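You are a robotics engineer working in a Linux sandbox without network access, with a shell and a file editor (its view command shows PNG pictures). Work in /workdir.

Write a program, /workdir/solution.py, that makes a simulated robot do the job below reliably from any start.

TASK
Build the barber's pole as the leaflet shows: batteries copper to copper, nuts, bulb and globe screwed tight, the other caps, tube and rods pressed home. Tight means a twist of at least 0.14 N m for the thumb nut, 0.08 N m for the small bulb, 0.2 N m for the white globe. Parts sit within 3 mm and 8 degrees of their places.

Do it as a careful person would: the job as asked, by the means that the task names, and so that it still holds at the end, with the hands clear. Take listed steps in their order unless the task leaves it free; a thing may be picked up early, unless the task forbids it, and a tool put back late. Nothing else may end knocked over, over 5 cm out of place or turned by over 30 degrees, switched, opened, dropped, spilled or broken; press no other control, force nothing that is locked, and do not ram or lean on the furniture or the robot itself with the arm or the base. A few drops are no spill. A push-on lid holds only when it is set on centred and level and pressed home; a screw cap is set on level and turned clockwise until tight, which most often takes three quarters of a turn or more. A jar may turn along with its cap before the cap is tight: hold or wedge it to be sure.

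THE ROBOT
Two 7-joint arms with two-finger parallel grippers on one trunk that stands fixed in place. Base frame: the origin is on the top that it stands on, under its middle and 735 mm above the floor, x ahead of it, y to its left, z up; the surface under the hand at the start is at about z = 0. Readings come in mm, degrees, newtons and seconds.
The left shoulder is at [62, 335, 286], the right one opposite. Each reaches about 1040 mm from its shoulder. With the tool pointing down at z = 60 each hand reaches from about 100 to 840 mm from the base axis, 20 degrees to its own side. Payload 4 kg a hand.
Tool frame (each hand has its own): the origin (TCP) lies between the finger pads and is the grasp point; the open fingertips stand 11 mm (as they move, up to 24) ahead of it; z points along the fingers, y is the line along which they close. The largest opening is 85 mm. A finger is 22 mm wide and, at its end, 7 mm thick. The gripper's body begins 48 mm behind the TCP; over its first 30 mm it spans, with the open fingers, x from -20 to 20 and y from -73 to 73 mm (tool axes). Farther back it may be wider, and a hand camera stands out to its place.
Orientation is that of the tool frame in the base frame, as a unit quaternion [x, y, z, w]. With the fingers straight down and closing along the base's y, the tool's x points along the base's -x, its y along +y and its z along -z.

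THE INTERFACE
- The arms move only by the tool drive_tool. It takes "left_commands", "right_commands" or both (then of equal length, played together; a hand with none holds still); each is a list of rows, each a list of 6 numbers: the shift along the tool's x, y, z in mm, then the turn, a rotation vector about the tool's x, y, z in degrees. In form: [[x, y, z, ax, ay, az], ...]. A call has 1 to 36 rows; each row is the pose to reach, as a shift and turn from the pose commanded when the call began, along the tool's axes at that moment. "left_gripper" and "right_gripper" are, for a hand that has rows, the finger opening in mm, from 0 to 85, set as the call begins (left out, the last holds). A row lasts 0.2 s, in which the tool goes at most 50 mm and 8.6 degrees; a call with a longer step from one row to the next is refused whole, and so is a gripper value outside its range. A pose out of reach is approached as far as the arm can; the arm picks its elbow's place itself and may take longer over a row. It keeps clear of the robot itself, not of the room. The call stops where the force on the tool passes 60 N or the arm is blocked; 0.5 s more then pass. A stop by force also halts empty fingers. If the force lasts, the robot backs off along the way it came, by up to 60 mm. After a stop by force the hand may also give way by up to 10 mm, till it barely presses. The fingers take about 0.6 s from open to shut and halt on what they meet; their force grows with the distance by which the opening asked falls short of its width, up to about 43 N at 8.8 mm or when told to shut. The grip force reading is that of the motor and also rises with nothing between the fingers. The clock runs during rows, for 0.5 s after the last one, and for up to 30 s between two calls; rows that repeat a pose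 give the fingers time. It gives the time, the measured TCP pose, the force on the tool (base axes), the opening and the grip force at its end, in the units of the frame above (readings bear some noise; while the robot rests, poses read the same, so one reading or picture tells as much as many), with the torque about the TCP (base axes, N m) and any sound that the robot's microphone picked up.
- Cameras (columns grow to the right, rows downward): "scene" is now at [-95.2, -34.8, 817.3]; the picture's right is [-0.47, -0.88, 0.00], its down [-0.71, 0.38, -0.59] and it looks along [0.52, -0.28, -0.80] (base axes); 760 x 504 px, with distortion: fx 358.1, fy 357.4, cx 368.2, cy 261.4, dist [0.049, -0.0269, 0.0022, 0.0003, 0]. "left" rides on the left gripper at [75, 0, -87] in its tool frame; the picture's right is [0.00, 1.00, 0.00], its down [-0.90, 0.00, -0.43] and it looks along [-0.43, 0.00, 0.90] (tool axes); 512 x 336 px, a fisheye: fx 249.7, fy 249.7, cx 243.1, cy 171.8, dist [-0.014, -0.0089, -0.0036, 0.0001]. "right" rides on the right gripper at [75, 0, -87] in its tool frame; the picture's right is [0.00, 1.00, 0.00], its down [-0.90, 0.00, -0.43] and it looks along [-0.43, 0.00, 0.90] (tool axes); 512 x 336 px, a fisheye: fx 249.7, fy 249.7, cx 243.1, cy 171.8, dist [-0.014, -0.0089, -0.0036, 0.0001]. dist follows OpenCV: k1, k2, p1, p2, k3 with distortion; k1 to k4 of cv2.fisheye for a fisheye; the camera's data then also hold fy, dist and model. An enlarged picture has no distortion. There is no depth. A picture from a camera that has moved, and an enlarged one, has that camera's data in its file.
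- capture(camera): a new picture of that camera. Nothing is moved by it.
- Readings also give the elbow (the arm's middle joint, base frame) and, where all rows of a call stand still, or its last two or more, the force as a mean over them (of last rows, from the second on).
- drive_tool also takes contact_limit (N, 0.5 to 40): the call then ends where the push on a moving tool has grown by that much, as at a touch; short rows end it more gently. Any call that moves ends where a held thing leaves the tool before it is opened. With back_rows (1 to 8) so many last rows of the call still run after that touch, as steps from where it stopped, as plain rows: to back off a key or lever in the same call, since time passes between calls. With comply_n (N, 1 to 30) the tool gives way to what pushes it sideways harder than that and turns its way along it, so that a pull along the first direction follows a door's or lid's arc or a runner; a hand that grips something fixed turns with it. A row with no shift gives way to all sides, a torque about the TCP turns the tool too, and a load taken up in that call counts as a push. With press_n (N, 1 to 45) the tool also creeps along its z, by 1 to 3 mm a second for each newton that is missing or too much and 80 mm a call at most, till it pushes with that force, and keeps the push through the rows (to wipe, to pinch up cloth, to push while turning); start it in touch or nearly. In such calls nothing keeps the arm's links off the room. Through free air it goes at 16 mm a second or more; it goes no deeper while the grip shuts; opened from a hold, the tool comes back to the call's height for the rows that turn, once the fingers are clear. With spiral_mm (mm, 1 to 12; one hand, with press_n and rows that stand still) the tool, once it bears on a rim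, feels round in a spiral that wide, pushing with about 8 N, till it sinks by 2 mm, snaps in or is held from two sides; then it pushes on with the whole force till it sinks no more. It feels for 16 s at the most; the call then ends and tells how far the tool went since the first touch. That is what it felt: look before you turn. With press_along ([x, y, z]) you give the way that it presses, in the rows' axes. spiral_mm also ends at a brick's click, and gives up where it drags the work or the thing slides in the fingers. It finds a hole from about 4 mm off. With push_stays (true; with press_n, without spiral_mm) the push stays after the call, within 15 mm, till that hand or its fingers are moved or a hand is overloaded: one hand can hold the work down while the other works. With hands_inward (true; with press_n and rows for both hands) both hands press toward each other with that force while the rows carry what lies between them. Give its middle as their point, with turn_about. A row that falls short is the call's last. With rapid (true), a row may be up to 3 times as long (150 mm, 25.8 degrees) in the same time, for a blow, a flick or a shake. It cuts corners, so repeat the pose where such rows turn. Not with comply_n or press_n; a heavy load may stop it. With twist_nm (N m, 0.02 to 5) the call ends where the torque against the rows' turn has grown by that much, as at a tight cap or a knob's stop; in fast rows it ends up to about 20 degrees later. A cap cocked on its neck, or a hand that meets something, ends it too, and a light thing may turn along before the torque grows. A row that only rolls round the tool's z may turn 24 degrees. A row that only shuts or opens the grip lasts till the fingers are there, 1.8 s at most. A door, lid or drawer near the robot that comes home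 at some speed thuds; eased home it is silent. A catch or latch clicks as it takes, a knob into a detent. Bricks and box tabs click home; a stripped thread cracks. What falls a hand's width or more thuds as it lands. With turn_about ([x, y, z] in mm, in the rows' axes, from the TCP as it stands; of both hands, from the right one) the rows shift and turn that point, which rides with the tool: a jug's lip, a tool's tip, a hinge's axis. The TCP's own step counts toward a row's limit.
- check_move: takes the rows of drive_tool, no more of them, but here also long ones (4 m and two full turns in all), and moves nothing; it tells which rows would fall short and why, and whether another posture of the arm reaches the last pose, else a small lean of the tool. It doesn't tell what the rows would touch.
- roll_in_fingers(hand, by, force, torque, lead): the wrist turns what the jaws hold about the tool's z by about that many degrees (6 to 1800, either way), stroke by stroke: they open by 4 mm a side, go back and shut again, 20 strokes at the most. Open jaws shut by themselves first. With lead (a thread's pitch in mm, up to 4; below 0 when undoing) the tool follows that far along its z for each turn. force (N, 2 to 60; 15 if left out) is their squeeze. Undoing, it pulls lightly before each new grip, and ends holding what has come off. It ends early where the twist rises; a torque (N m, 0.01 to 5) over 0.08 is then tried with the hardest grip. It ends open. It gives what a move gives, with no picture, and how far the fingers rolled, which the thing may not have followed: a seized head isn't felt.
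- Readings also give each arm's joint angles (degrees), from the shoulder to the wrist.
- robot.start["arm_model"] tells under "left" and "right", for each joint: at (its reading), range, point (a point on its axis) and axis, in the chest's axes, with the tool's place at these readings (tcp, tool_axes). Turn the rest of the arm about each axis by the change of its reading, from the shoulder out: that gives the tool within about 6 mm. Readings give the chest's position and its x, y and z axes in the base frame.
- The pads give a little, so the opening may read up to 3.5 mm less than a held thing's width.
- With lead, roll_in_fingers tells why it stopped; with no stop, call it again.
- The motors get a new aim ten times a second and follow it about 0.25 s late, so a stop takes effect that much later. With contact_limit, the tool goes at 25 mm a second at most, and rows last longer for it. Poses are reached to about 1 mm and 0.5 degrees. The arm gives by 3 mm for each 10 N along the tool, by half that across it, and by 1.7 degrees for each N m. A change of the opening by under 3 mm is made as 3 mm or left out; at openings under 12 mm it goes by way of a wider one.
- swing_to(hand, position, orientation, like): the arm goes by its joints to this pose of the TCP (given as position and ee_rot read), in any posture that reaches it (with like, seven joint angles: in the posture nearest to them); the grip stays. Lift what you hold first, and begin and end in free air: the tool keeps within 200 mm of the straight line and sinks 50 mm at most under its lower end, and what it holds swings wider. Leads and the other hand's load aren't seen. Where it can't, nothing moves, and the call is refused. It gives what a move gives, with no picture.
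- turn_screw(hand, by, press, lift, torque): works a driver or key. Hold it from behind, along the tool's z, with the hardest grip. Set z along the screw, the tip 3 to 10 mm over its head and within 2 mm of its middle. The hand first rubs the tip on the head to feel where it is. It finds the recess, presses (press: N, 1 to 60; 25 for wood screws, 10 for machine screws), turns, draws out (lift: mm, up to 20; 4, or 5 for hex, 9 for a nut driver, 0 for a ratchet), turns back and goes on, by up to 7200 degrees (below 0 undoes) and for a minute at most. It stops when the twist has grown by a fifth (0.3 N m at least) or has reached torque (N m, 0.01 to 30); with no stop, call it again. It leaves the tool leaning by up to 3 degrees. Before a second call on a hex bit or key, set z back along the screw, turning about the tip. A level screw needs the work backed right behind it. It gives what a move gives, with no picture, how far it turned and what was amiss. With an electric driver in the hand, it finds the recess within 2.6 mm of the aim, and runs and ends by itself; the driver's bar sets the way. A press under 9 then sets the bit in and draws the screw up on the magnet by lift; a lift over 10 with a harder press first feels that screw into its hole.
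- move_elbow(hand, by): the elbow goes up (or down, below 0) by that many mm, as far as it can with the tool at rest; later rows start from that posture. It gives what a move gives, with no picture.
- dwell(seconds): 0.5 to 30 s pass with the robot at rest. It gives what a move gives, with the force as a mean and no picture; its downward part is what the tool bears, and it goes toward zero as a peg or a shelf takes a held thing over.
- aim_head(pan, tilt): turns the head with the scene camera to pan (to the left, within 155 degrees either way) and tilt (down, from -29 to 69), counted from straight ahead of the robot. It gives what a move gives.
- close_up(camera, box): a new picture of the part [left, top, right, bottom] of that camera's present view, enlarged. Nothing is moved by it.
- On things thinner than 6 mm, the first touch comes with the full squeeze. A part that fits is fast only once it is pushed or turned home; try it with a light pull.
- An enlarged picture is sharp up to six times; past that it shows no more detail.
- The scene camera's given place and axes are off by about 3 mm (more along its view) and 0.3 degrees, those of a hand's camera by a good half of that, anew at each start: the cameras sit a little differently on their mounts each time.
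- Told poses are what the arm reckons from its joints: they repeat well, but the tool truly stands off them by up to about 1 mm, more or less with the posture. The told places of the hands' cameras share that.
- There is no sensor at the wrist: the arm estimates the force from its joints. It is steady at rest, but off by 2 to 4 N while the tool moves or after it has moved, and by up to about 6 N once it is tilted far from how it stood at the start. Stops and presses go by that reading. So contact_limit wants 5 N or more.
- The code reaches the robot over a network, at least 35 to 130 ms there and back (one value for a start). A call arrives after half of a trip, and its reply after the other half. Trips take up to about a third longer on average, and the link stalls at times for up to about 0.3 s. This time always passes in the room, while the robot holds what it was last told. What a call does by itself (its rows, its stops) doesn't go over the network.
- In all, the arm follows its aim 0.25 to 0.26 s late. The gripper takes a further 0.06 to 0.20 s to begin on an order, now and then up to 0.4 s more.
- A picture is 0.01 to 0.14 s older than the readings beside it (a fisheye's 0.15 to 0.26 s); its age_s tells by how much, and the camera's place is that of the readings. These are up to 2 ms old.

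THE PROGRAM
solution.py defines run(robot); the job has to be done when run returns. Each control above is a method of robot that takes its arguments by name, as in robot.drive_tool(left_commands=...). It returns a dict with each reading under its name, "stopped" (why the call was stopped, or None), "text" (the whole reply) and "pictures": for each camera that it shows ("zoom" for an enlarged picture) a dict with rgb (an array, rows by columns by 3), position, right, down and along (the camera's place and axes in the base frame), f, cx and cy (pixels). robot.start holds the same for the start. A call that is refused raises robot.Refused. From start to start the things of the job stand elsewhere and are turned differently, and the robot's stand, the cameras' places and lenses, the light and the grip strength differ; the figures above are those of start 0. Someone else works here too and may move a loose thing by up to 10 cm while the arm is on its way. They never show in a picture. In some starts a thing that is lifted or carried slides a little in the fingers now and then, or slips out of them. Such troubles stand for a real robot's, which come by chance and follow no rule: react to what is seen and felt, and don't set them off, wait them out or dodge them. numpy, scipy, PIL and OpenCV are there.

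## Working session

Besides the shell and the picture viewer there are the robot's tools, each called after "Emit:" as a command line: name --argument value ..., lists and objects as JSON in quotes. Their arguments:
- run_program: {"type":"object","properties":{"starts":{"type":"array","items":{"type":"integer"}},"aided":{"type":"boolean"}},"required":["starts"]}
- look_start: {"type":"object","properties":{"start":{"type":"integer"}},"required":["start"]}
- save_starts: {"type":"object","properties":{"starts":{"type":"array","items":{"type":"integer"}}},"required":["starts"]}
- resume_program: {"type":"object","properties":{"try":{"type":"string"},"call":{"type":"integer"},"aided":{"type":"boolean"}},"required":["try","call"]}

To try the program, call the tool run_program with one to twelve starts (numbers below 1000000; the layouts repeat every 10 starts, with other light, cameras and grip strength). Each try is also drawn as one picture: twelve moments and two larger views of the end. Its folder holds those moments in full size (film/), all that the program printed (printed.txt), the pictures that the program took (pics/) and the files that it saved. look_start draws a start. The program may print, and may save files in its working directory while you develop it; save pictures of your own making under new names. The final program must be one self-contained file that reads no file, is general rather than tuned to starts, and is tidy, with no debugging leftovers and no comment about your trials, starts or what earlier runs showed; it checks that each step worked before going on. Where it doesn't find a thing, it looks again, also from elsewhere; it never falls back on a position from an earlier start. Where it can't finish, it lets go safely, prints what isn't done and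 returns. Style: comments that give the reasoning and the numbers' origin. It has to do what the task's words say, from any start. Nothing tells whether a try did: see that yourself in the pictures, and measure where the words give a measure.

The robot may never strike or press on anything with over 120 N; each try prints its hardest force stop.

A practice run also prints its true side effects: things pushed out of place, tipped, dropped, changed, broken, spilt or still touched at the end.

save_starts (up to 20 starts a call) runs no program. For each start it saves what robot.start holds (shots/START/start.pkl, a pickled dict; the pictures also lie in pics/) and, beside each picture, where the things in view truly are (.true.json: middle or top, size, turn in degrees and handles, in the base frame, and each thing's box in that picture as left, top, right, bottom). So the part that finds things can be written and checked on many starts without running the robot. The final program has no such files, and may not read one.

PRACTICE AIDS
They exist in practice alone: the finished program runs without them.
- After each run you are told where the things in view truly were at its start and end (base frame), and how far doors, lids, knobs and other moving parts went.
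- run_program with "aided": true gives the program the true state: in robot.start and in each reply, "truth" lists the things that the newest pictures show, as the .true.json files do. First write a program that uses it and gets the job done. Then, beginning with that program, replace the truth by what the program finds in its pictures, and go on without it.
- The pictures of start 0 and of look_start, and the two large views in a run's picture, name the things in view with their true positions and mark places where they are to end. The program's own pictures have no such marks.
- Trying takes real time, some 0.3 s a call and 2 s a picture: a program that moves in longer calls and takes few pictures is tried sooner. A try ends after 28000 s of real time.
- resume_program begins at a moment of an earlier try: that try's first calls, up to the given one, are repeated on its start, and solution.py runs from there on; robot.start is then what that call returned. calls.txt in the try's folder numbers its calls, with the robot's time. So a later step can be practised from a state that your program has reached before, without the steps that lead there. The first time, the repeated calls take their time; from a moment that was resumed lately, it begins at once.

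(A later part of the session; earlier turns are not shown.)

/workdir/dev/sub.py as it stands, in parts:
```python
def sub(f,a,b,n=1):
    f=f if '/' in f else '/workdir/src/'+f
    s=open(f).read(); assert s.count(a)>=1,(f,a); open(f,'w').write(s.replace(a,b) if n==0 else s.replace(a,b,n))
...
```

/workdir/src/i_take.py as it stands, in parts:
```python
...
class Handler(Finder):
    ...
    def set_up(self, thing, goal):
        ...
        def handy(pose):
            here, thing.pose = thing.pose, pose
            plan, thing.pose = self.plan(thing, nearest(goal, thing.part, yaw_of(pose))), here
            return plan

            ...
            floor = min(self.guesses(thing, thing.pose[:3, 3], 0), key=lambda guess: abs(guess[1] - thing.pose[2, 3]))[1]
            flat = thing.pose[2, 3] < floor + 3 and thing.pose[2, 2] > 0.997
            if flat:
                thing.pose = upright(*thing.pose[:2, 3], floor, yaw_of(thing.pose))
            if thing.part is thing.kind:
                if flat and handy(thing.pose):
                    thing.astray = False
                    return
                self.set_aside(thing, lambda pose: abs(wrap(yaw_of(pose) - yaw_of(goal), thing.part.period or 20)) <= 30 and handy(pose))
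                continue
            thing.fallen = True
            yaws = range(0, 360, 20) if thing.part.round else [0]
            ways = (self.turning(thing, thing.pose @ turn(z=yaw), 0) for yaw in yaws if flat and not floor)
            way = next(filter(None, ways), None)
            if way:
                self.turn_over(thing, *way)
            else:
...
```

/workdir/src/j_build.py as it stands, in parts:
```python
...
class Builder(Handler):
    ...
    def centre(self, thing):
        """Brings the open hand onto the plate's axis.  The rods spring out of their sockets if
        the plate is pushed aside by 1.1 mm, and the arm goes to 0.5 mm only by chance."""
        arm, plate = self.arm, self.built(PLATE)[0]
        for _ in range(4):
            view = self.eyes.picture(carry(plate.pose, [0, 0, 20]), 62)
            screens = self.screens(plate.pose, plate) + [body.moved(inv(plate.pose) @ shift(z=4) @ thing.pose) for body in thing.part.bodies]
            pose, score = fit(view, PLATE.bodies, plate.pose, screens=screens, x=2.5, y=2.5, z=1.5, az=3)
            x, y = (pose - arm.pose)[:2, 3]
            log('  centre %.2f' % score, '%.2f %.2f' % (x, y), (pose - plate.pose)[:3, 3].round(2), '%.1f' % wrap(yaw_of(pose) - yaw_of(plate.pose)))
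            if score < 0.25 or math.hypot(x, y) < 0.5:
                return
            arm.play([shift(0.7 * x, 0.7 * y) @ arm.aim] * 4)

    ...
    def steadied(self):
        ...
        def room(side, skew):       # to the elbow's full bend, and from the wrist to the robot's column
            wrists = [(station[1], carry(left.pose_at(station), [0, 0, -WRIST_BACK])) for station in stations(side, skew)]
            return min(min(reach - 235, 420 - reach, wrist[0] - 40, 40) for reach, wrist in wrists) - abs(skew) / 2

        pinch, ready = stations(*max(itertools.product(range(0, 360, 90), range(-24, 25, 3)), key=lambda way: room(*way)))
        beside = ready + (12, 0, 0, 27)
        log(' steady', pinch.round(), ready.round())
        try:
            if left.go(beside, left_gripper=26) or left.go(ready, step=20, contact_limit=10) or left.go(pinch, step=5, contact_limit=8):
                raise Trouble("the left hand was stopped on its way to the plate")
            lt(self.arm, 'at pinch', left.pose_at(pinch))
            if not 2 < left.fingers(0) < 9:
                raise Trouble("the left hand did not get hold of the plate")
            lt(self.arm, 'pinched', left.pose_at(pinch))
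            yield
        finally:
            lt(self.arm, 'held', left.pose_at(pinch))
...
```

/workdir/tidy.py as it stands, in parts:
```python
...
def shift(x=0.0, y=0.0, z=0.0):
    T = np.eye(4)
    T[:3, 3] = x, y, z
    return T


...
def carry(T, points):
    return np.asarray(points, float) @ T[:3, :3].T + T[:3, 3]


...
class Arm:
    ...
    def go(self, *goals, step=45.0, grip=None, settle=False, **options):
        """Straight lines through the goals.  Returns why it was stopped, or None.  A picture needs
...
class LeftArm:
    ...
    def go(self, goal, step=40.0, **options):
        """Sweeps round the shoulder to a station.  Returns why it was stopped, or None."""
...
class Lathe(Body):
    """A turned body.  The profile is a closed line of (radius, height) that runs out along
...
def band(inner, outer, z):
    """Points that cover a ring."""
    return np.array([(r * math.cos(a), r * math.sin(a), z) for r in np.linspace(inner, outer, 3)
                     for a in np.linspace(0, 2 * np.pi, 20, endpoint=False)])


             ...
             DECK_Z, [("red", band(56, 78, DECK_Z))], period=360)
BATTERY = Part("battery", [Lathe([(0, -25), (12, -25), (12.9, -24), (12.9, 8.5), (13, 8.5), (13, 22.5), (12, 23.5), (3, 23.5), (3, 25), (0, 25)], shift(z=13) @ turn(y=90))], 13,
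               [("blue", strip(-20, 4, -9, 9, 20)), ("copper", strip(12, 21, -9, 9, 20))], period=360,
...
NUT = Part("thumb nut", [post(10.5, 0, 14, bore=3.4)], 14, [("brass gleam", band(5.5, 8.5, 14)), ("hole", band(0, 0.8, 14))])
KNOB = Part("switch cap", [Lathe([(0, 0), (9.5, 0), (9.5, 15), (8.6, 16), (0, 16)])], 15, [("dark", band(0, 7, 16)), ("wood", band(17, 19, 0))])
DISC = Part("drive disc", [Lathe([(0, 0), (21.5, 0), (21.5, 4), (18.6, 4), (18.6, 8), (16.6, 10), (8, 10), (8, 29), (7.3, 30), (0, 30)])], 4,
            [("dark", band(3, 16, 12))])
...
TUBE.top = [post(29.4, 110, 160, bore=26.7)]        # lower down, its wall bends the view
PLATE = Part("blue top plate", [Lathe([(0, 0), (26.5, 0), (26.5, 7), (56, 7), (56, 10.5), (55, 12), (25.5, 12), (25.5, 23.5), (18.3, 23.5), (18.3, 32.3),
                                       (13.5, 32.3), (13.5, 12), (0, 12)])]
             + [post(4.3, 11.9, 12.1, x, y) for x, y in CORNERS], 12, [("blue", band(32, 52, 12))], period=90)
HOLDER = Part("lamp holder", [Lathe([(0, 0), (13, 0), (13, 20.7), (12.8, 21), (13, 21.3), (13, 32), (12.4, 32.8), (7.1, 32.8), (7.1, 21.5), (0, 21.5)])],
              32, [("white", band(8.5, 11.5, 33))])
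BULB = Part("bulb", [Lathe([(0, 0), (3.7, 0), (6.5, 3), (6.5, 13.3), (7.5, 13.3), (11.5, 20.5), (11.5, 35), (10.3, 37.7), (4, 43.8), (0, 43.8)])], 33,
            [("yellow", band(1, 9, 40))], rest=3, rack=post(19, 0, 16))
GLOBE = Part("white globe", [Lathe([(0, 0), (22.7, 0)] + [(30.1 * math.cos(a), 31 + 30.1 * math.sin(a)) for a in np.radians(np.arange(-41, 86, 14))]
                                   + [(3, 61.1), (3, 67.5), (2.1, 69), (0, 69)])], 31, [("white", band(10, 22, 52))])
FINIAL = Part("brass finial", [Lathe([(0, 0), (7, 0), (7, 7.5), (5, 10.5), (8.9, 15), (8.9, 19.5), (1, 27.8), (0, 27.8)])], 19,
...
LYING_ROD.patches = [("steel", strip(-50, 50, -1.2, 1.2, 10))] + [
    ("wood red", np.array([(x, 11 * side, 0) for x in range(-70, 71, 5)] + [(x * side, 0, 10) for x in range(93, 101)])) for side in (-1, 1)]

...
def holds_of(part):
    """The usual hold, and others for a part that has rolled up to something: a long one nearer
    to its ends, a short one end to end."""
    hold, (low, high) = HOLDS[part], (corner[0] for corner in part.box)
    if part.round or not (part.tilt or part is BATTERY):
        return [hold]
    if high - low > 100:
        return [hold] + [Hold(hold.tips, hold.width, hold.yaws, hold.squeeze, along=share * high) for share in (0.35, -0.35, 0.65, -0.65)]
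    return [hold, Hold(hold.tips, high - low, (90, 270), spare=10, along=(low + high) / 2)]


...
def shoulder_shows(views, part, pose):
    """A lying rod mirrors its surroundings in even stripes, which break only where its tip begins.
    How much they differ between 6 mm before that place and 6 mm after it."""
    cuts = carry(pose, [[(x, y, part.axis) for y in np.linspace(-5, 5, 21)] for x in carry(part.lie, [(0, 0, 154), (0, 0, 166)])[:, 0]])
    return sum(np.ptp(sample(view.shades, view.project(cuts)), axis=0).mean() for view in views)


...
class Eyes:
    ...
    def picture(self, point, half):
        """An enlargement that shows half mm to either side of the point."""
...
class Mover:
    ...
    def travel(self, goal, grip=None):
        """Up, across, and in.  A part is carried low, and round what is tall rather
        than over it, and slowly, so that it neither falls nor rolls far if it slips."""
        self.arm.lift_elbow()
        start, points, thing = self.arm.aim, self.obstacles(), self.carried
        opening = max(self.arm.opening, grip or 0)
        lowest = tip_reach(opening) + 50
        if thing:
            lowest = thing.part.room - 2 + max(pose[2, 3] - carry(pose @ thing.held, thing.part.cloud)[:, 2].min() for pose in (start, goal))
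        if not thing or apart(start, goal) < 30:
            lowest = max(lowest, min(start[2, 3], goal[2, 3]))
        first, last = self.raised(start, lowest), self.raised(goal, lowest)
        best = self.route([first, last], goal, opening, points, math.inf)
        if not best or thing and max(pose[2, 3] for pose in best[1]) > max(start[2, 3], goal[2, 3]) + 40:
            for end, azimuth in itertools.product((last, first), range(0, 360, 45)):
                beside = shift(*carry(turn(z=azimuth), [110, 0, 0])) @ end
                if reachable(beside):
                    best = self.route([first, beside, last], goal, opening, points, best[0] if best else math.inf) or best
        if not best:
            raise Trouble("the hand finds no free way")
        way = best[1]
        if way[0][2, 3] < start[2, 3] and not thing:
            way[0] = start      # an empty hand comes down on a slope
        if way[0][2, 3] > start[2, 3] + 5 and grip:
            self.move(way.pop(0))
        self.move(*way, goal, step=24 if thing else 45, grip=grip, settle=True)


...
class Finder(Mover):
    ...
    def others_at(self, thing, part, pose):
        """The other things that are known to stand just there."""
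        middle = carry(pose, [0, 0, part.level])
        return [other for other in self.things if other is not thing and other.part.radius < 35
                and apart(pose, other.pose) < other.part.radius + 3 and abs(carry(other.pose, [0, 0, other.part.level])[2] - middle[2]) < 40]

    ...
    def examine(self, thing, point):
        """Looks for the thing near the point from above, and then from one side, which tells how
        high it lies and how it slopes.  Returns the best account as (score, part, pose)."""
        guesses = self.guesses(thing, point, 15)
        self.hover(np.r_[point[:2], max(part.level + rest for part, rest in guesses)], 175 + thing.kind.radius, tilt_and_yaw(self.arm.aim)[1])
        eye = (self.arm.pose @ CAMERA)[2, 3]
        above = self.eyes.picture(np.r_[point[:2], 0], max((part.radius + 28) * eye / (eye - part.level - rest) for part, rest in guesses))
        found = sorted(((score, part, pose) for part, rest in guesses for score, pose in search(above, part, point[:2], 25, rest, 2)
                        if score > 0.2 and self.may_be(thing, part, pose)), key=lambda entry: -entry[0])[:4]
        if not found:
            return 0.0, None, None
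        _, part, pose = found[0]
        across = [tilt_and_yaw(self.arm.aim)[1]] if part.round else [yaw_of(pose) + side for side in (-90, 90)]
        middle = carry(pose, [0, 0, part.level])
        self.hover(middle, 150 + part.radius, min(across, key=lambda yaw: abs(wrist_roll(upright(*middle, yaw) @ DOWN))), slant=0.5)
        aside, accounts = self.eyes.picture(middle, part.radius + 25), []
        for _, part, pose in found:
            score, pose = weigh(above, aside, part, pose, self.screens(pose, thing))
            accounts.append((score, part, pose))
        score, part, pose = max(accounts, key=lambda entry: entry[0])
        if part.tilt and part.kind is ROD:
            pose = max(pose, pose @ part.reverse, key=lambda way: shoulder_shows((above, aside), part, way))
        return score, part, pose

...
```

```bash
cd /workdir/dev; cp ../tidy.py /tmp/tidy_before.py; cat > /tmp/ed.py <<'E'
from sub import *
D='/workdir/src/d_parts.py'; E='/workdir/src/e_vision.py'; G='/workdir/src/g_room.py'; H='/workdir/src/h_find.py'; I='/workdir/src/i_take.py'; J='/workdir/src/j_build.py'
def brk(f,a,b,n): sub(f,a+' '+b,a+'\n'+' '*n+b)
brk(D,'(13, 22.5), (12, 23.5),','(3, 23.5), (3, 25), (0, 25)]',34)
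brk(D,'(8.6, 16), (0, 16)])], 15,','[("dark", band(0, 7, 16))',12)
brk(D,'(18.6, 8), (16.6, 10),','(8, 10), (8, 29)',34)
brk(D,'(55, 12), (25.5, 12),','(25.5, 23.5), (18.3, 23.5)',39)
sub(D,'(18.3, 32.3),\n                                       (13.5, 32.3)','(18.3, 32.3), (13.5, 32.3)')
brk(D,'(13, 21.3), (13, 32),','(12.4, 32.8)',37)
brk(D,'(11.5, 20.5), (11.5, 35),','(10.3, 37.7)',28)
sub(D,'[Lathe([(0, 0), (22.7, 0)] + [(30.1','[Lathe([(0, 0), (22.7, 0)]\n                                   + [(30.1')
brk(D,'for x in range(93, 101)]))','for side in (-1, 1)]',4)
brk(D,'hold.squeeze, along=share * high)','for share in (0.35',25)
brk(E,'for y in np.linspace(-5, 5, 21)]','for x in carry(part.lie',24)
brk(G,'thing.part.cloud)[:, 2].min()','for pose in (start, goal))',47)
brk(H,'< other.part.radius + 3','and abs(carry(other.pose',16)
brk(H,'for part, rest in guesses)],','175 + thing.kind.radius',19)
brk(H,'self.eyes.picture(np.r_[point[:2], 0],','max((part.radius + 28)',34)
brk(I,'thing.part.period or 20)) <= 30','and handy(pose))',31)
brk(J,'shift(z=4) @ thing.pose)','for body in thing.part.bodies]',57)
sub(J,'''            if left.go(beside, left_gripper=26) or left.go(ready, step=20, contact_limit=10) or left.go(pinch, step=5, contact_limit=8):''','''            if (left.go(beside, left_gripper=26) or left.go(ready, step=20, contact_limit=10)
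                    or left.go(pinch, step=5, contact_limit=8)):''')
E
PYTHONPATH=.:$PYTHONPATH python /tmp/ed.py; python strip.py; python - <<'E'
import ast
print(ast.dump(ast.parse(open('/tmp/tidy_before.py').read()))==ast.dump(ast.parse(open('/workdir/tidy.py').read())))
E
awk 'length>130{print FNR": "$0}' ../tidy.py; (python fake.py 0 > /tmp/f0.txt 2>&1 &  python fake.py 3 > /tmp/f3.txt 2>&1; wait); grep -v "^In place" /tmp/f0.txt /tmp/f3.txt | cut -c1-400
```

```text
/workdir/tidy.py 2076 lines; longest 134
True
516:             level, patch = axis, strip(0.6 * cloud[:, 0].min(), 0.6 * cloud[:, 0].max(), -width / 4, width / 4, axis + 0.4 * width)
517:         super().__init__(kind.name, [body.moved(lie) for body in kind.bodies], level, [(colour, patch)], period, is_round=not period)
544: MOTOR = Part("motor", [Lathe([(0, 12), (16.5, 12), (16.5, 21.5), (16, 22), (5, 22), (5, 24), (3, 24), (3, 46.5), (2, 48), (0, 48)]),
574:                      for inset in (0, 0.9, 2.6)] + [Block((-18, -2.4, 0), (18, 2.4, 10))],      # the board, its red border, the tab
936:             pose, score = fit(view, part.bodies, pose, x=2 if part.round else 4, y=2 if part.round else 4, az=3 if part.round else 7)
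977:         return np.r_[np.ravel([[*T[:3, 3] / (0.2, 0.2, 0.5), yaw_of(T) / 0.07] for T in offs]), values[:3] / 1.3, values[3:6] / 0.17]
1164:             enough = min(room + 2, max(first, room - 4) + apart(here, stations[0]) / 4, max(last, 3) + apart(there, stations[-1]) / 4)
1287:         self.fixed = np.vstack([OWN_BODY, carry(self.easel, easel)] + [carry(thing.pose, thing.part.rack) for thing in self.things])
1381:         found = sorted(((score, part, pose) for part, rest in guesses for score, pose in search(above, part, point[:2], 25, rest, 2)
1388:         self.hover(middle, 150 + part.radius, min(across, key=lambda yaw: abs(wrist_roll(upright(*middle, yaw) @ DOWN))), slant=0.5)
1437:         return (self.built(seat.support) if seat.support is COVER else self.built(PLATE) or self.built(COVER) or self.built(FOOT))[0]
1502:             gap = min(clearance([pose, shift(z=26) @ pose], boxes, points[points[:, 2] > lowest - 1]), max(self.headroom(pose), 0))
1732:             tries = [fit(view, [post(5, 0, 6)], tool @ shift(x=x) @ rod.held, frame=tool, screens=[post(5.8, 5, 160)], x=reach, y=3)
1820:         spots = [(side, 51, 12) for side in (0, 180)] + [(side, 46 + 5 * bool(self.built(GLOBE)), 19) for side in range(45, 360, 90)]
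/tmp/f0.txt:Tightened the thumb nut to 0.20 N m.
/tmp/f0.txt:Tightened the thumb nut to 0.20 N m.
/tmp/f0.txt:Tightened the bulb to 0.50 N m.
/tmp/f0.txt:Tightened the white globe to 0.50 N m.
/tmp/f0.txt:0 cpu 37 sim 1127 calls 460 {'3': 6, '4': 6, '5': 6, '9': 0, '10': 4, '11': 8, '12': 8, '13': 8, '16': 7, '17': 0, '19': 0}
/tmp/f0.txt:    rolls -140 140 | rolls -140 140 | plan 42 along 0.0 w 58.8 lean 8 rolls -21 -14 | plan 44 along 0.0 w 58.8 lean 8 rolls -21 -14 | plan 73 along 0.0 w 10 lean 8 rolls -95 -144 | plan 70 along 0.0 w 10 lean 8 rolls -117 -144 | steady [-71. 343. 208. -43.] [-74. 319. 208. -43.] | steady [-71. 343. 208. -43.] [-74. 319. 208. -43.] | steady [-71. 343. 208. -43.] [-74. 319. 208. -43.] | 
/tmp/f3.txt:Tightened the thumb nut to 0.20 N m.
/tmp/f3.txt:Tightened the thumb nut to 0.20 N m.
/tmp/f3.txt:Tightened the bulb to 0.50 N m.
/tmp/f3.txt:Tightened the white globe to 0.50 N m.
/tmp/f3.txt:3 cpu 37 sim 1132 calls 460 {'3': 6, '4': 6, '5': 6, '9': 0, '10': 4, '11': 8, '12': 8, '13': 8, '16': 7, '17': 0, '19': 0}
/tmp/f3.txt:    rolls -140 140 | rolls -140 140 | plan 41 along 0.0 w 58.8 lean 8 rolls 62 57 | plan 43 along 0.0 w 58.8 lean 8 rolls 62 57 | steady [-77. 297. 208. -41.] [-80. 275. 208. -41.] | steady [-77. 297. 208. -41.] [-80. 275. 208. -41.] | steady [-77. 297. 208. -41.] [-80. 275. 208. -41.] | steady [-77. 297. 208. -41.] [-80. 275. 208. -41.] | plan 110 along 0.0 w 60 lean 32 rolls 2 23 | p
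```

```bash
cd /workdir; cp -r src src_057; cp tidy.py solution.py; python -m py_compile solution.py; md5sum solution.py
```

```text
1d61b679bdd7b5e0b354b1eaf099c142  solution.py
```

Emit:
run_program --starts '[76,77,78]' --aided false

```text
start 76: the program ran to its end; ended at 1695 s after 799 calls; force stops 0; side effects: none; picture: runs/057_start76/film.png
truly, at the start (base frame, mm): iron pole foot middle [412.0, -183.0, 30.0], turned 135.0 degrees; gear motor middle [588.0, -125.0, 24.0], turned 131.0 degrees; round battery middle [622.0, -556.0, 19.0], turned 120.0 degrees; round battery middle [667.0, -530.0, 19.0], turned 120.0 degrees; red pole cover middle [563.0, -352.0, 23.0], turned 132.0 degrees; striped drum middle [285.0, -260.0, 70.0], turned 124.0 degrees; open sign middle [190.0, 149.0, 25.0], turned 139.0 degrees; thumb nut middle [677.0, -290.0, 7.0], turned 162.0 degrees; thumb nut middle [711.0, -244.0, 7.0], turned 157.0 degrees; ribbed switch cap middle [240.0, 176.0, 8.0], turned 145.0 degrees; drive disc middle [747.0, -436.0, 15.0], turned 151.0 degrees; clear tube middle [229.0, -80.0, 80.0], turned 136.0 degrees; guard rod middle [183.0, -28.0, 92.0], turned 133.0 degrees; guard rod middle [156.0, 2.0, 92.0], turned 133.0 degrees; guard rod middle [129.0, 31.0, 92.0], turned 133.0 degrees; guard rod middle [102.0, 60.0, 92.0], turned 133.0 degrees
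truly, at the end (base frame, mm): iron pole foot middle [412.0, -184.0, 30.0], turned 134.0 degrees; gear motor middle [412.0, -184.0, 36.0], turned 135.0 degrees; round battery middle [442.0, -155.0, 25.0], turned -46.0 degrees; round battery middle [382.0, -212.0, 25.0], turned 134.0 degrees; red pole cover middle [413.0, -183.0, 37.0], turned 134.0 degrees; striped drum middle [411.0, -184.0, 125.0], turned 128.0 degrees; open sign middle [459.0, -138.0, 66.0], turned 134.0 degrees; thumb nut middle [457.0, -230.0, 53.0], turned -163.0 degrees; thumb nut middle [367.0, -138.0, 53.0], turned 173.0 degrees; ribbed switch cap middle [367.0, -228.0, 54.0], turned 100.0 degrees; drive disc middle [412.0, -184.0, 66.0], turned -174.0 degrees; clear tube middle [413.0, -183.0, 126.0], turned -180.0 degrees; guard rod middle [367.0, -183.0, 132.0], turned 146.0 degrees; guard rod middle [413.0, -229.0, 132.0], turned -142.0 degrees; guard rod middle [459.0, -184.0, 132.0], turned 159.0 degrees; guard rod middle [414.0, -137.0, 132.0], turned 127.0 degrees
In place: the battery.
In place: the battery.
In place: the motor.
In place: the red cover.
Tightened the thumb nut to 0.20 N m.
In place: the thumb nut.
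Tightened the thumb nut to 0.20 N m.
In place: the thumb nut.
In place: the switch cap.
In place: the drive disc.
In place: the striped drum.
In place: the clear tube.
In place: the guard rod.
Trouble: the guard rod slipped out of the fingers.
In place: the guard rod.
In place: the guard rod.
In place: the guard rod.
In place: the blue top plate.
In place: the lamp holder.
Tightened the bulb to 0.12 N m.
In place: the bulb.
Tightened the white globe to 0.63 N m.
In place: the white globe.
In place: the brass finial.
In place: the sign.
The pole is built.

start 77: the program ran to its end; ended at 1446 s after 676 calls; force stops 0; side effects: none; picture: runs/057_start77/film.png
truly, at the start (base frame, mm): iron pole foot middle [371.0, -171.0, 30.0], turned 126.0 degrees; gear motor middle [587.0, -114.0, 24.0], turned 130.0 degrees; round battery middle [695.0, -444.0, 19.0], turned 162.0 degrees; round battery middle [711.0, -395.0, 19.0], turned 162.0 degrees; red pole cover middle [519.0, -351.0, 23.0], turned 135.0 degrees; striped drum middle [205.0, -73.0, 70.0], turned 164.0 degrees; open sign middle [187.0, 251.0, 25.0], turned 109.0 degrees; thumb nut middle [631.0, -265.0, 7.0], turned 157.0 degrees; thumb nut middle [643.0, -161.0, 7.0], turned 112.0 degrees; ribbed switch cap middle [328.0, 181.0, 8.0], turned 141.0 degrees; drive disc middle [674.0, -227.0, 15.0], turned 153.0 degrees; clear tube middle [202.0, -219.0, 80.0], turned 147.0 degrees; guard rod middle [138.0, 14.0, 92.0], turned 136.0 degrees; guard rod middle [109.0, 42.0, 92.0], turned 136.0 degrees; guard rod middle [81.0, 70.0, 92.0], turned 136.0 degrees; guard rod middle [52.0, 98.0, 92.0], turned 136.0 degrees
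truly, at the end (base frame, mm): iron pole foot middle [371.0, -171.0, 30.0], turned 126.0 degrees; gear motor middle [371.0, -171.0, 36.0], turned 126.0 degrees; round battery middle [338.0, -195.0, 25.0], turned 126.0 degrees; round battery middle [405.0, -147.0, 25.0], turned -54.0 degrees; red pole cover middle [371.0, -171.0, 37.0], turned 126.0 degrees; striped drum middle [370.0, -171.0, 125.0], turned 129.0 degrees; open sign middle [423.0, -133.0, 66.0], turned 126.0 degrees; thumb nut middle [334.0, -119.0, 53.0], turned 165.0 degrees; thumb nut middle [409.0, -223.0, 53.0], turned 98.0 degrees; ribbed switch cap middle [319.0, -209.0, 54.0], turned 97.0 degrees; drive disc middle [371.0, -171.0, 66.0], turned 168.0 degrees; clear tube middle [371.0, -171.0, 126.0], turned 123.0 degrees; guard rod middle [326.0, -164.0, 132.0], turned 151.0 degrees; guard rod middle [364.0, -217.0, 132.0], turned 81.0 degrees; guard rod middle [417.0, -179.0, 132.0], turned 151.0 degrees; guard rod middle [379.0, -126.0, 132.0], turned 91.0 degrees
In place: the battery.
In place: the battery.
In place: the motor.
In place: the red cover.
Tightened the thumb nut to 0.20 N m.
In place: the thumb nut.
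Tightened the thumb nut to 0.20 N m.
In place: the thumb nut.
In place: the switch cap.
In place: the drive disc.
In place: the striped drum.
In place: the clear tube.
In place: the guard rod.
In place: the guard rod.
In place: the guard rod.
In place: the guard rod.
In place: the blue top plate.
In place: the lamp holder.
Tightened the bulb to 0.19 N m.
In place: the bulb.
Tightened the white globe to 0.47 N m.
In place: the white globe.
In place: the brass finial.
In place: the sign.
The pole is built.

start 78: the program crashed; ended at 1793 s after 865 calls; force stops 0; side effects: none; picture: runs/057_start78/film.png
truly, at the start (base frame, mm): iron pole foot middle [448.0, -192.0, 30.0], turned 135.0 degrees; gear motor middle [582.0, -150.0, 24.0], turned 146.0 degrees; round battery middle [663.0, -476.0, 19.0], turned 113.0 degrees; round battery middle [711.0, -456.0, 19.0], turned 113.0 degrees; red pole cover middle [546.0, -364.0, 23.0], turned 135.0 degrees; striped drum middle [275.0, -230.0, 70.0], turned 115.0 degrees; open sign middle [157.0, 104.0, 25.0], turned 136.0 degrees; thumb nut middle [630.0, -250.0, 7.0], turned 108.0 degrees; thumb nut middle [712.0, -222.0, 7.0], turned 162.0 degrees; ribbed switch cap middle [379.0, 108.0, 8.0], turned 107.0 degrees; drive disc middle [724.0, -357.0, 15.0], turned 155.0 degrees; clear tube middle [210.0, -69.0, 80.0], turned 135.0 degrees; guard rod middle [182.0, -165.0, 92.0], turned 142.0 degrees; guard rod middle [150.0, -140.0, 92.0], turned 142.0 degrees; guard rod middle [119.0, -116.0, 92.0], turned 142.0 degrees; guard rod middle [87.0, -91.0, 92.0], turned 142.0 degrees
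truly, at the end (base frame, mm): iron pole foot middle [448.0, -192.0, 30.0], turned 135.0 degrees; gear motor middle [448.0, -192.0, 36.0], turned 135.0 degrees; round battery middle [478.0, -163.0, 25.0], turned -45.0 degrees; round battery middle [418.0, -221.0, 25.0], turned 135.0 degrees; red pole cover middle [448.0, -191.0, 37.0], turned 135.0 degrees; striped drum middle [448.0, -192.0, 125.0], turned 110.0 degrees; open sign middle [494.0, -147.0, 66.0], turned 135.0 degrees; thumb nut middle [493.0, -238.0, 53.0], turned 89.0 degrees; thumb nut middle [403.0, -147.0, 53.0], turned 166.0 degrees; ribbed switch cap middle [403.0, -237.0, 54.0], turned 107.0 degrees; drive disc middle [448.0, -192.0, 66.0], turned 179.0 degrees; clear tube middle [448.0, -191.0, 126.0], turned 102.0 degrees; guard rod middle [403.0, -191.0, 132.0], turned -65.0 degrees; guard rod middle [448.0, -237.0, 132.0], turned 55.0 degrees; guard rod middle [494.0, -191.0, 132.0], turned 135.0 degrees; guard rod middle [449.0, -145.0, 132.0], turned 47.0 degrees
ace: the guard rod.
In place: the guard rod.
In place: the guard rod.
In place: the blue top plate.
Trouble: the lamp holder is no longer where it was.
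In place: the lamp holder.
Tightened the bulb to 0.13 N m.
In place: the bulb.
Tightened the white globe to 0.65 N m.
In place: the white globe.
In place: the brass finial.
In place: the sign.
Traceback (most recent call last):
  File "solution.py", line 2070, in run
    builder.step(todo[0])
    ~~~~~~~~~~~~^^^^^^^^^
  File "solution.py", line 2036, in step
    self.mount(thing, seat)
    ~~~~~~~~~~^^^^^^^^^^^^^
  File "solution.py", line 2009, in mount
    self.mend()
    ~~~~~~~~~^^
  File "solution.py", line 1824, in mend
    self.press_on(spot, min(yaw, yaw + 180, key=lambda yaw: abs(wrist_roll(upright(*spot, yaw) @ DOWN))))
    ~~~~~~~~~~~~~^^^^^^^^^^^^^^^^^^^^^^^^^^^^^^^^^^^^^^^^^^^^^^^^^^^^^^^^^^^^^^^^^^^^^^^^^^^^^^^^^^^^^^^^
  File "solution.py", line 1809, in press_on
    self.travel(shift(z=12) @ tool, grip=0)
    ~~~~~~~~~~~^^^^^^^^^^^^^^^^^^^^^^^^^^^^
  File "solution.py", line 1215, in travel
    self.move(*way, goal, step=24 if thing else 45, grip=grip, settle=True)
    ~~~~~~~~~^^^^^^^^^^^^^^^^^^^^^^^^^^^^^^^^^^^^^^^^^^^^^^^^^^^^^^^^^^^^^^
  File "solution.py", line 1139, in move
    stopped = self.after(self.arm.go(*way, **options))
                         ~~~~~~~~~~~^^^^^^^^^^^^^^^^^
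  File "solution.py", line 226, in go
    count = 1 + len(list(itertools.takewhile(self.in_one_call, poses[1:36])))
                    ~~~~^^^^^^^^^^^^^^^^^^^^^^^^^^^^^^^^^^^^^^^^^^^^^^^^^^^^
  File "solution.py", line 240, in in_one_call
    and (elbow_ahead(T) > 60 or abs(bearing(T) - bearing(self.aim)) < 18))
         ~~~~~~~~~~~^^^
  File "solution.py", line 110, in elbow_ahead
    return float(np.linalg.norm((carry(T, [0, 0, -WRIST_BACK]) - SHOULDER)[:2]) - 314 * np.linalg.norm(forearm(T)[:2]))
                                                                                                       ~~~~~~~^^^
  File "solution.py", line 104, in forearm
    slope = math.asin(to_wrist[2] / span) - math.acos((span ** 2 + 314 ** 2 - 421 ** 2) / (2 * span * 314))
                                            ~~~~~~~~~^^^^^^^^^^^^^^^^^^^^^^^^^^^^^^^^^^^^^^^^^^^^^^^^^^^^^^
ValueError: math domain error
```

```bash
cd /workdir; cat runs/057_start78/printed.txt | head -40; tail -40 runs/057_start78/calls.txt; ls runs/057_start78/film; ls runs/057_start78/pics | tail -12
```

```text
In place: the battery.
In place: the battery.
In place: the motor.
In place: the red cover.
Tightened the thumb nut to 0.20 N m.
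In place: the thumb nut.
Tightened the thumb nut to 0.20 N m.
In place: the thumb nut.
In place: the switch cap.
In place: the drive disc.
In place: the striped drum.
In place: the clear tube.
In place: the guard rod.
In place: the guard rod.
In place: the guard rod.
In place: the guard rod.
In place: the blue top plate.
Trouble: the lamp holder is no longer where it was.
In place: the lamp holder.
Tightened the bulb to 0.13 N m.
In place: the bulb.
Tightened the white globe to 0.65 N m.
In place: the white globe.
In place: the brass finial.
In place: the sign.
Traceback (most recent call last):
  File "solution.py", line 2070, in run
    builder.step(todo[0])
    ~~~~~~~~~~~~^^^^^^^^^
  File "solution.py", line 2036, in step
    self.mount(thing, seat)
    ~~~~~~~~~~^^^^^^^^^^^^^
  File "solution.py", line 2009, in mount
    self.mend()
    ~~~~~~~~~^^
  File "solution.py", line 1824, in mend
826 1723.0 s drive_tool
827 1723.8 s drive_tool
828 1725.2 s drive_tool
829 1726.2 s drive_tool
830 1731.4 s drive_tool
831 1733.2 s drive_tool
832 1734.6 s drive_tool
833 1735.4 s drive_tool
834 1736.2 s drive_tool
835 1737.6 s drive_tool
836 1742.8 s drive_tool
837 1744.6 s drive_tool
838 1746.0 s drive_tool
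839 1747.4 s drive_tool
840 1748.2 s drive_tool
841 1749.0 s drive_tool
842 1750.4 s drive_tool
843 1752.0 s drive_tool
844 1754.8 s drive_tool
845 1754.9 s close_up
846 1757.2 s drive_tool
847 1758.5 s drive_tool
848 1759.9 s drive_tool
849 1763.3 s drive_tool
850 1763.4 s close_up
851 1765.2 s move_elbow
852 1768.3 s drive_tool
853 1768.4 s close_up
854 1771.0 s drive_tool
855 1772.7 s drive_tool
856 1772.8 s close_up
857 1774.0 s drive_tool
858 1785.4 s drive_tool
859 1785.5 s close_up
860 1785.9 s close_up
861 1787.3 s drive_tool
862 1789.9 s drive_tool
863 1791.1 s drive_tool
864 1792.9 s drive_tool
865 1793.0 s close_up
00_0s.png
01_48s.png
02_131s.png
03_195s.png
04_278s.png
05_405s.png
06_634s.png
07_868s.png
08_1073s.png
09_1253s.png
10_1543s.png
11_1793s.png
909_zoom.json
909_zoom.png
912_zoom.json
912_zoom.png
915_zoom.json
915_zoom.png
918_zoom.json
918_zoom.png
919_zoom.json
919_zoom.png
924_zoom.json
924_zoom.png
```

View /workdir/runs/057_start78/film.png

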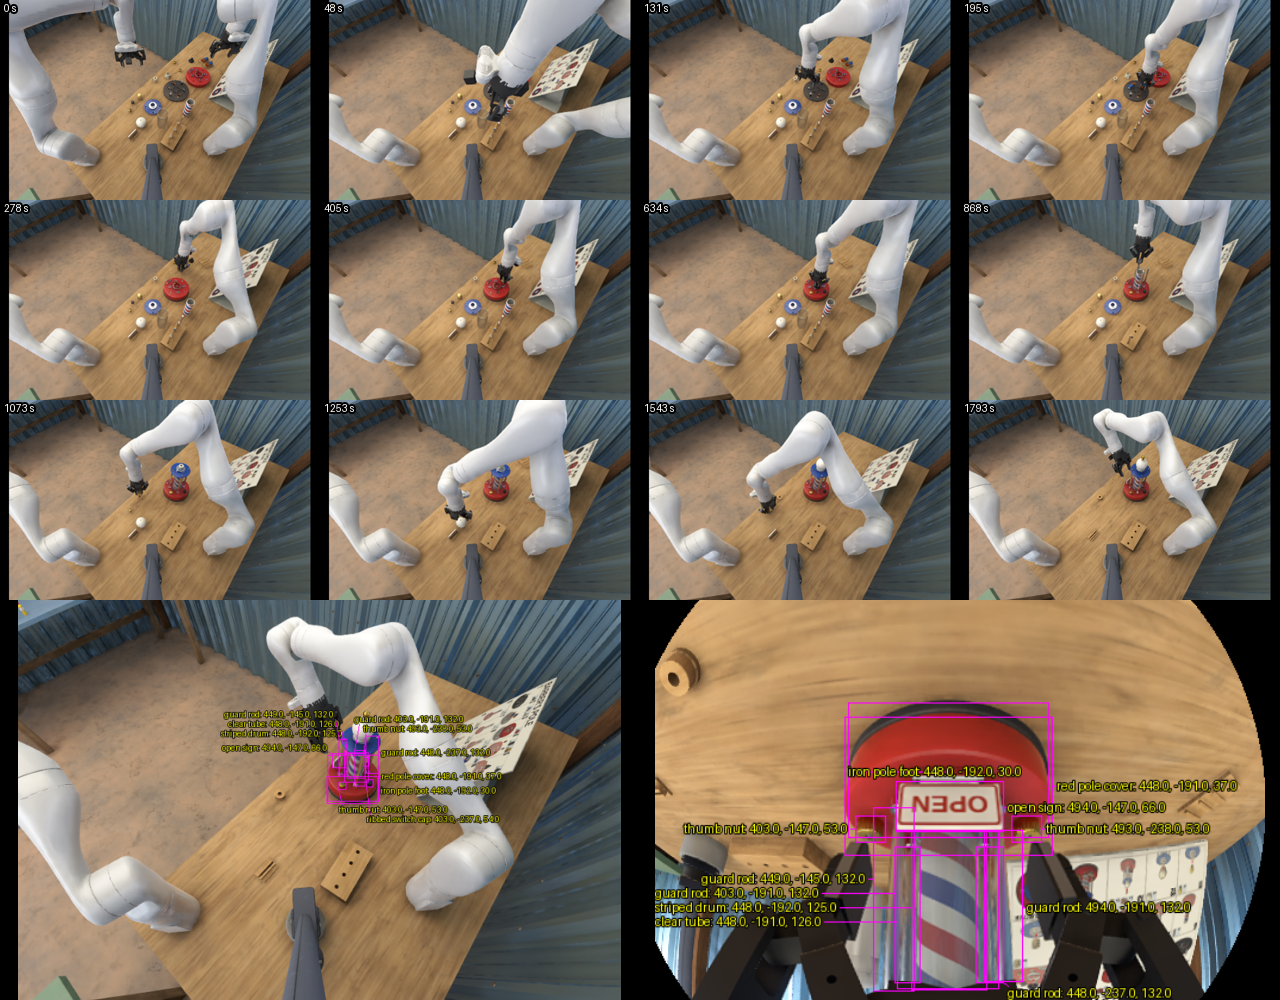

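```bash
cd /workdir; awk '$1>=560{printf "%s:%s%s ",$1,$2,($4=="drive_tool"?"":($4=="close_up"?"C":$4)); if(NR%14==0)print ""}' runs/057_start78/calls.txt; echo; echo; awk '$1>=500{printf "%s:%s%s ",$1,$2,($4=="drive_tool"?"":($4=="close_up"?"C":$4)); if(NR%14==0)print ""}' runs/057_start77/calls.txt; ls runs/057_start78; cat runs/057_start78/pics/924_zoom.json
```

```text
560:1212.0C 
561:1213.3 562:1214.5 563:1215.4 564:1216.2 565:1217.2 566:1218.1 567:1218.9 568:1219.7 569:1220.6 570:1221.4 571:1222.2 572:1223.8 573:1225.1 574:1227.1 
575:1229.7 576:1237.1 577:1238.9 578:1240.2 579:1240.3C 580:1243.4 581:1243.5C 582:1248.0 583:1248.0C 584:1250.1move_elbow 585:1252.7 586:1252.8C 587:1256.2 588:1257.7 
589:1257.8C 590:1258.9 591:1267.3 592:1269.7 593:1277.1 594:1285.8 595:1288.6 596:1289.8 597:1289.9C 598:1290.2C 599:1293.8 600:1295.8 601:1297.2 602:1298.0 
603:1302.7 604:1302.8C 605:1304.4 606:1304.5C 607:1306.2 608:1306.3C 609:1312.2 610:1317.9 611:1318.0C 612:1319.7 613:1319.8C 614:1325.8 615:1331.3 616:1331.4C 
617:1337.6 618:1338.6 619:1339.4 620:1343.6 621:1343.7C 622:1345.3 623:1345.4C 624:1347.5 625:1349.1 626:1350.1 627:1350.2C 628:1352.0 629:1353.6 630:1354.6 
631:1354.7C 632:1356.6 633:1358.2 634:1359.2 635:1359.3C 636:1361.2 637:1362.8 638:1364.0 639:1364.1C 640:1366.1 641:1367.7 642:1368.7 643:1368.8C 644:1370.2 
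645:1371.8 646:1373.0 647:1373.2C 648:1374.6 649:1376.2 650:1377.2 651:1378.7 652:1380.7 653:1383.3 654:1390.8 655:1392.6 656:1392.7C 657:1396.1 658:1398.2 
659:1399.6 660:1401.0 661:1401.8 662:1402.6 663:1404.0 664:1405.2move_elbow 665:1408.8 666:1410.8 667:1412.2 668:1413.6 669:1414.4 670:1415.8 671:1419.8 672:1421.6 
673:1423.3 674:1424.1 675:1424.9 676:1426.3 677:1431.5 678:1433.6 679:1435.0 680:1435.8 681:1437.2 682:1442.5 683:1444.5 684:1445.9 685:1446.7 686:1448.1 
687:1453.4 688:1455.4 689:1456.8 690:1457.6 691:1458.4 692:1459.8 693:1463.5 694:1465.5 695:1466.9 696:1467.7 697:1468.5 698:1469.9 699:1473.5 700:1475.3 
701:1476.7 702:1478.1 703:1478.9 704:1480.4 705:1484.4 706:1486.5 707:1487.9 708:1488.7 709:1489.5 710:1490.9 711:1496.2 712:1498.2 713:1499.6 714:1500.4 
715:1501.8 716:1507.1 717:1509.1 718:1510.5 719:1511.8 720:1512.6 721:1514.0 722:1519.3 723:1521.3 724:1522.7 725:1523.5 726:1524.3 727:1525.7 728:1527.3 
729:1529.9 730:1530.0C 731:1532.7 732:1536.3 733:1536.4C 734:1538.0move_elbow 735:1540.7 736:1540.8C 737:1543.1 738:1544.1 739:1544.2C 740:1546.0 741:1554.4 742:1557.4 
743:1564.8 744:1573.4 745:1576.2 746:1577.3 747:1577.4C 748:1577.8C 749:1579.2 750:1581.7 751:1583.5 752:1584.3 753:1585.1 754:1586.9 755:1587.7 756:1588.5 
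757:1590.3 758:1591.1 759:1591.9 760:1593.3 761:1594.3 762:1596.3 763:1598.9 764:1606.4 765:1608.2 766:1609.6 767:1609.7C 768:1613.3 769:1615.7 770:1617.1 
771:1618.5 772:1619.4 773:1620.2 774:1621.6 775:1625.3 776:1627.6 777:1629.0 778:1630.4 779:1631.2 780:1632.5 781:1637.0 782:1639.1 783:1640.5 784:1641.3 
785:1642.7 786:1648.2 787:1650.3 788:1651.7 789:1653.1 790:1653.9 791:1655.3 792:1660.6 793:1662.7 794:1664.1 795:1664.9 796:1666.3 797:1671.6 798:1673.5 
799:1674.8 800:1675.6 801:1677.0 802:1678.0 803:1681.8 804:1683.6 805:1685.0 806:1686.3 807:1687.1 808:1687.9 809:1689.4 810:1693.2 811:1695.3 812:1696.7 
813:1698.1 814:1698.9 815:1700.3 816:1704.8 817:1706.9 818:1708.3 819:1709.7 820:1710.5 821:1711.3 822:1712.7 823:1718.1 824:1720.2 825:1721.6 826:1723.0 
827:1723.8 828:1725.2 829:1726.2 830:1731.4 831:1733.2 832:1734.6 833:1735.4 834:1736.2 835:1737.6 836:1742.8 837:1744.6 838:1746.0 839:1747.4 840:1748.2 
841:1749.0 842:1750.4 843:1752.0 844:1754.8 845:1754.9C 846:1757.2 847:1758.5 848:1759.9 849:1763.3 850:1763.4C 851:1765.2move_elbow 852:1768.3 853:1768.4C 854:1771.0 
855:1772.7 856:1772.8C 857:1774.0 858:1785.4 859:1785.5C 860:1785.9C 861:1787.3 862:1789.9 863:1791.1 864:1792.9 865:1793.0C 

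500:1130.3 501:1131.1 502:1133.3 503:1133.4C 504:1135.1 
505:1135.2C 506:1136.8 507:1136.9C 508:1138.2 509:1139.4 510:1140.2 511:1141.0 512:1141.9 513:1142.7 514:1143.6 515:1144.4 516:1145.2 517:1146.0 518:1146.8 
519:1148.4 520:1149.2 521:1151.4 522:1152.2 523:1153.0 524:1153.7 525:1154.5 526:1155.3 527:1156.1 528:1156.8 529:1157.6 530:1159.8 531:1159.9C 532:1161.5 
533:1161.6C 534:1163.2 535:1163.3C 536:1164.6 537:1165.8 538:1166.6 539:1167.4 540:1168.2 541:1169.1 542:1169.9 543:1170.9 544:1171.7 545:1172.5 546:1173.3 
547:1174.9 548:1176.1 549:1178.1 550:1180.7 551:1185.0 552:1189.5 553:1191.3 554:1192.7 555:1192.8C 556:1195.5 557:1195.5C 558:1197.2 559:1198.4 560:1201.4 
561:1201.5C 562:1203.2move_elbow 563:1205.8 564:1205.9C 565:1209.3 566:1211.0 567:1211.1C 568:1212.1 569:1213.3move_elbow 570:1220.5 571:1224.8 572:1229.2 573:1233.6 574:1241.5 
575:1244.5 576:1245.7 577:1245.8C 578:1246.1C 579:1249.7 580:1251.8 581:1252.8 582:1253.6 583:1257.4 584:1257.5C 585:1259.2 586:1259.2C 587:1260.9 588:1261.0C 
589:1266.6 590:1272.5 591:1272.5C 592:1278.3 593:1283.9 594:1284.0C 595:1289.7 596:1290.8 597:1291.6 598:1295.8 599:1296.0C 600:1297.4 601:1299.0 602:1300.0 
603:1300.1C 604:1301.5 605:1303.0 606:1304.2 607:1304.3C 608:1305.7 609:1307.3 610:1308.2 611:1308.3C 612:1309.6 613:1311.2 614:1312.2 615:1313.4 616:1315.3 
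617:1317.9 618:1322.3 619:1326.8 620:1328.6 621:1328.7C 622:1331.6 623:1331.7C 624:1333.8 625:1337.7 626:1337.8C 627:1339.9move_elbow 628:1342.5 629:1342.6C 630:1345.0 
631:1346.2 632:1346.2C 633:1347.3 634:1354.9 635:1358.5 636:1362.9 637:1367.3 638:1375.2 639:1378.2 640:1379.3 641:1379.4C 642:1379.8C 643:1381.1 644:1383.8 
645:1385.5 646:1386.3 647:1387.7 648:1388.9 649:1390.9 650:1393.5 651:1397.8 652:1402.4 653:1404.0 654:1404.0C 655:1407.6 656:1407.7C 657:1409.7 658:1414.1 
659:1414.2C 660:1418.0 661:1418.1C 662:1420.8 663:1422.3 664:1422.4C 665:1423.6 666:1431.7 667:1432.5 668:1432.6C 669:1433.1C 670:1434.5 671:1437.3 672:1438.5 
673:1440.3 674:1440.4C 675:1441.4 676:1446.4 calls.txt
film
film.png
pics
printed.txt
solution.py
{"position": [598.6, -42.3, 164.6], "right": [0.7045, -0.7097, -0.0003], "down": [-0.3814, -0.379, 0.8431], "along": [-0.5986, -0.5938, -0.5377], "f": 878.6, "cx": 254.2, "cy": 284.6, "age_s": 0.214}
```

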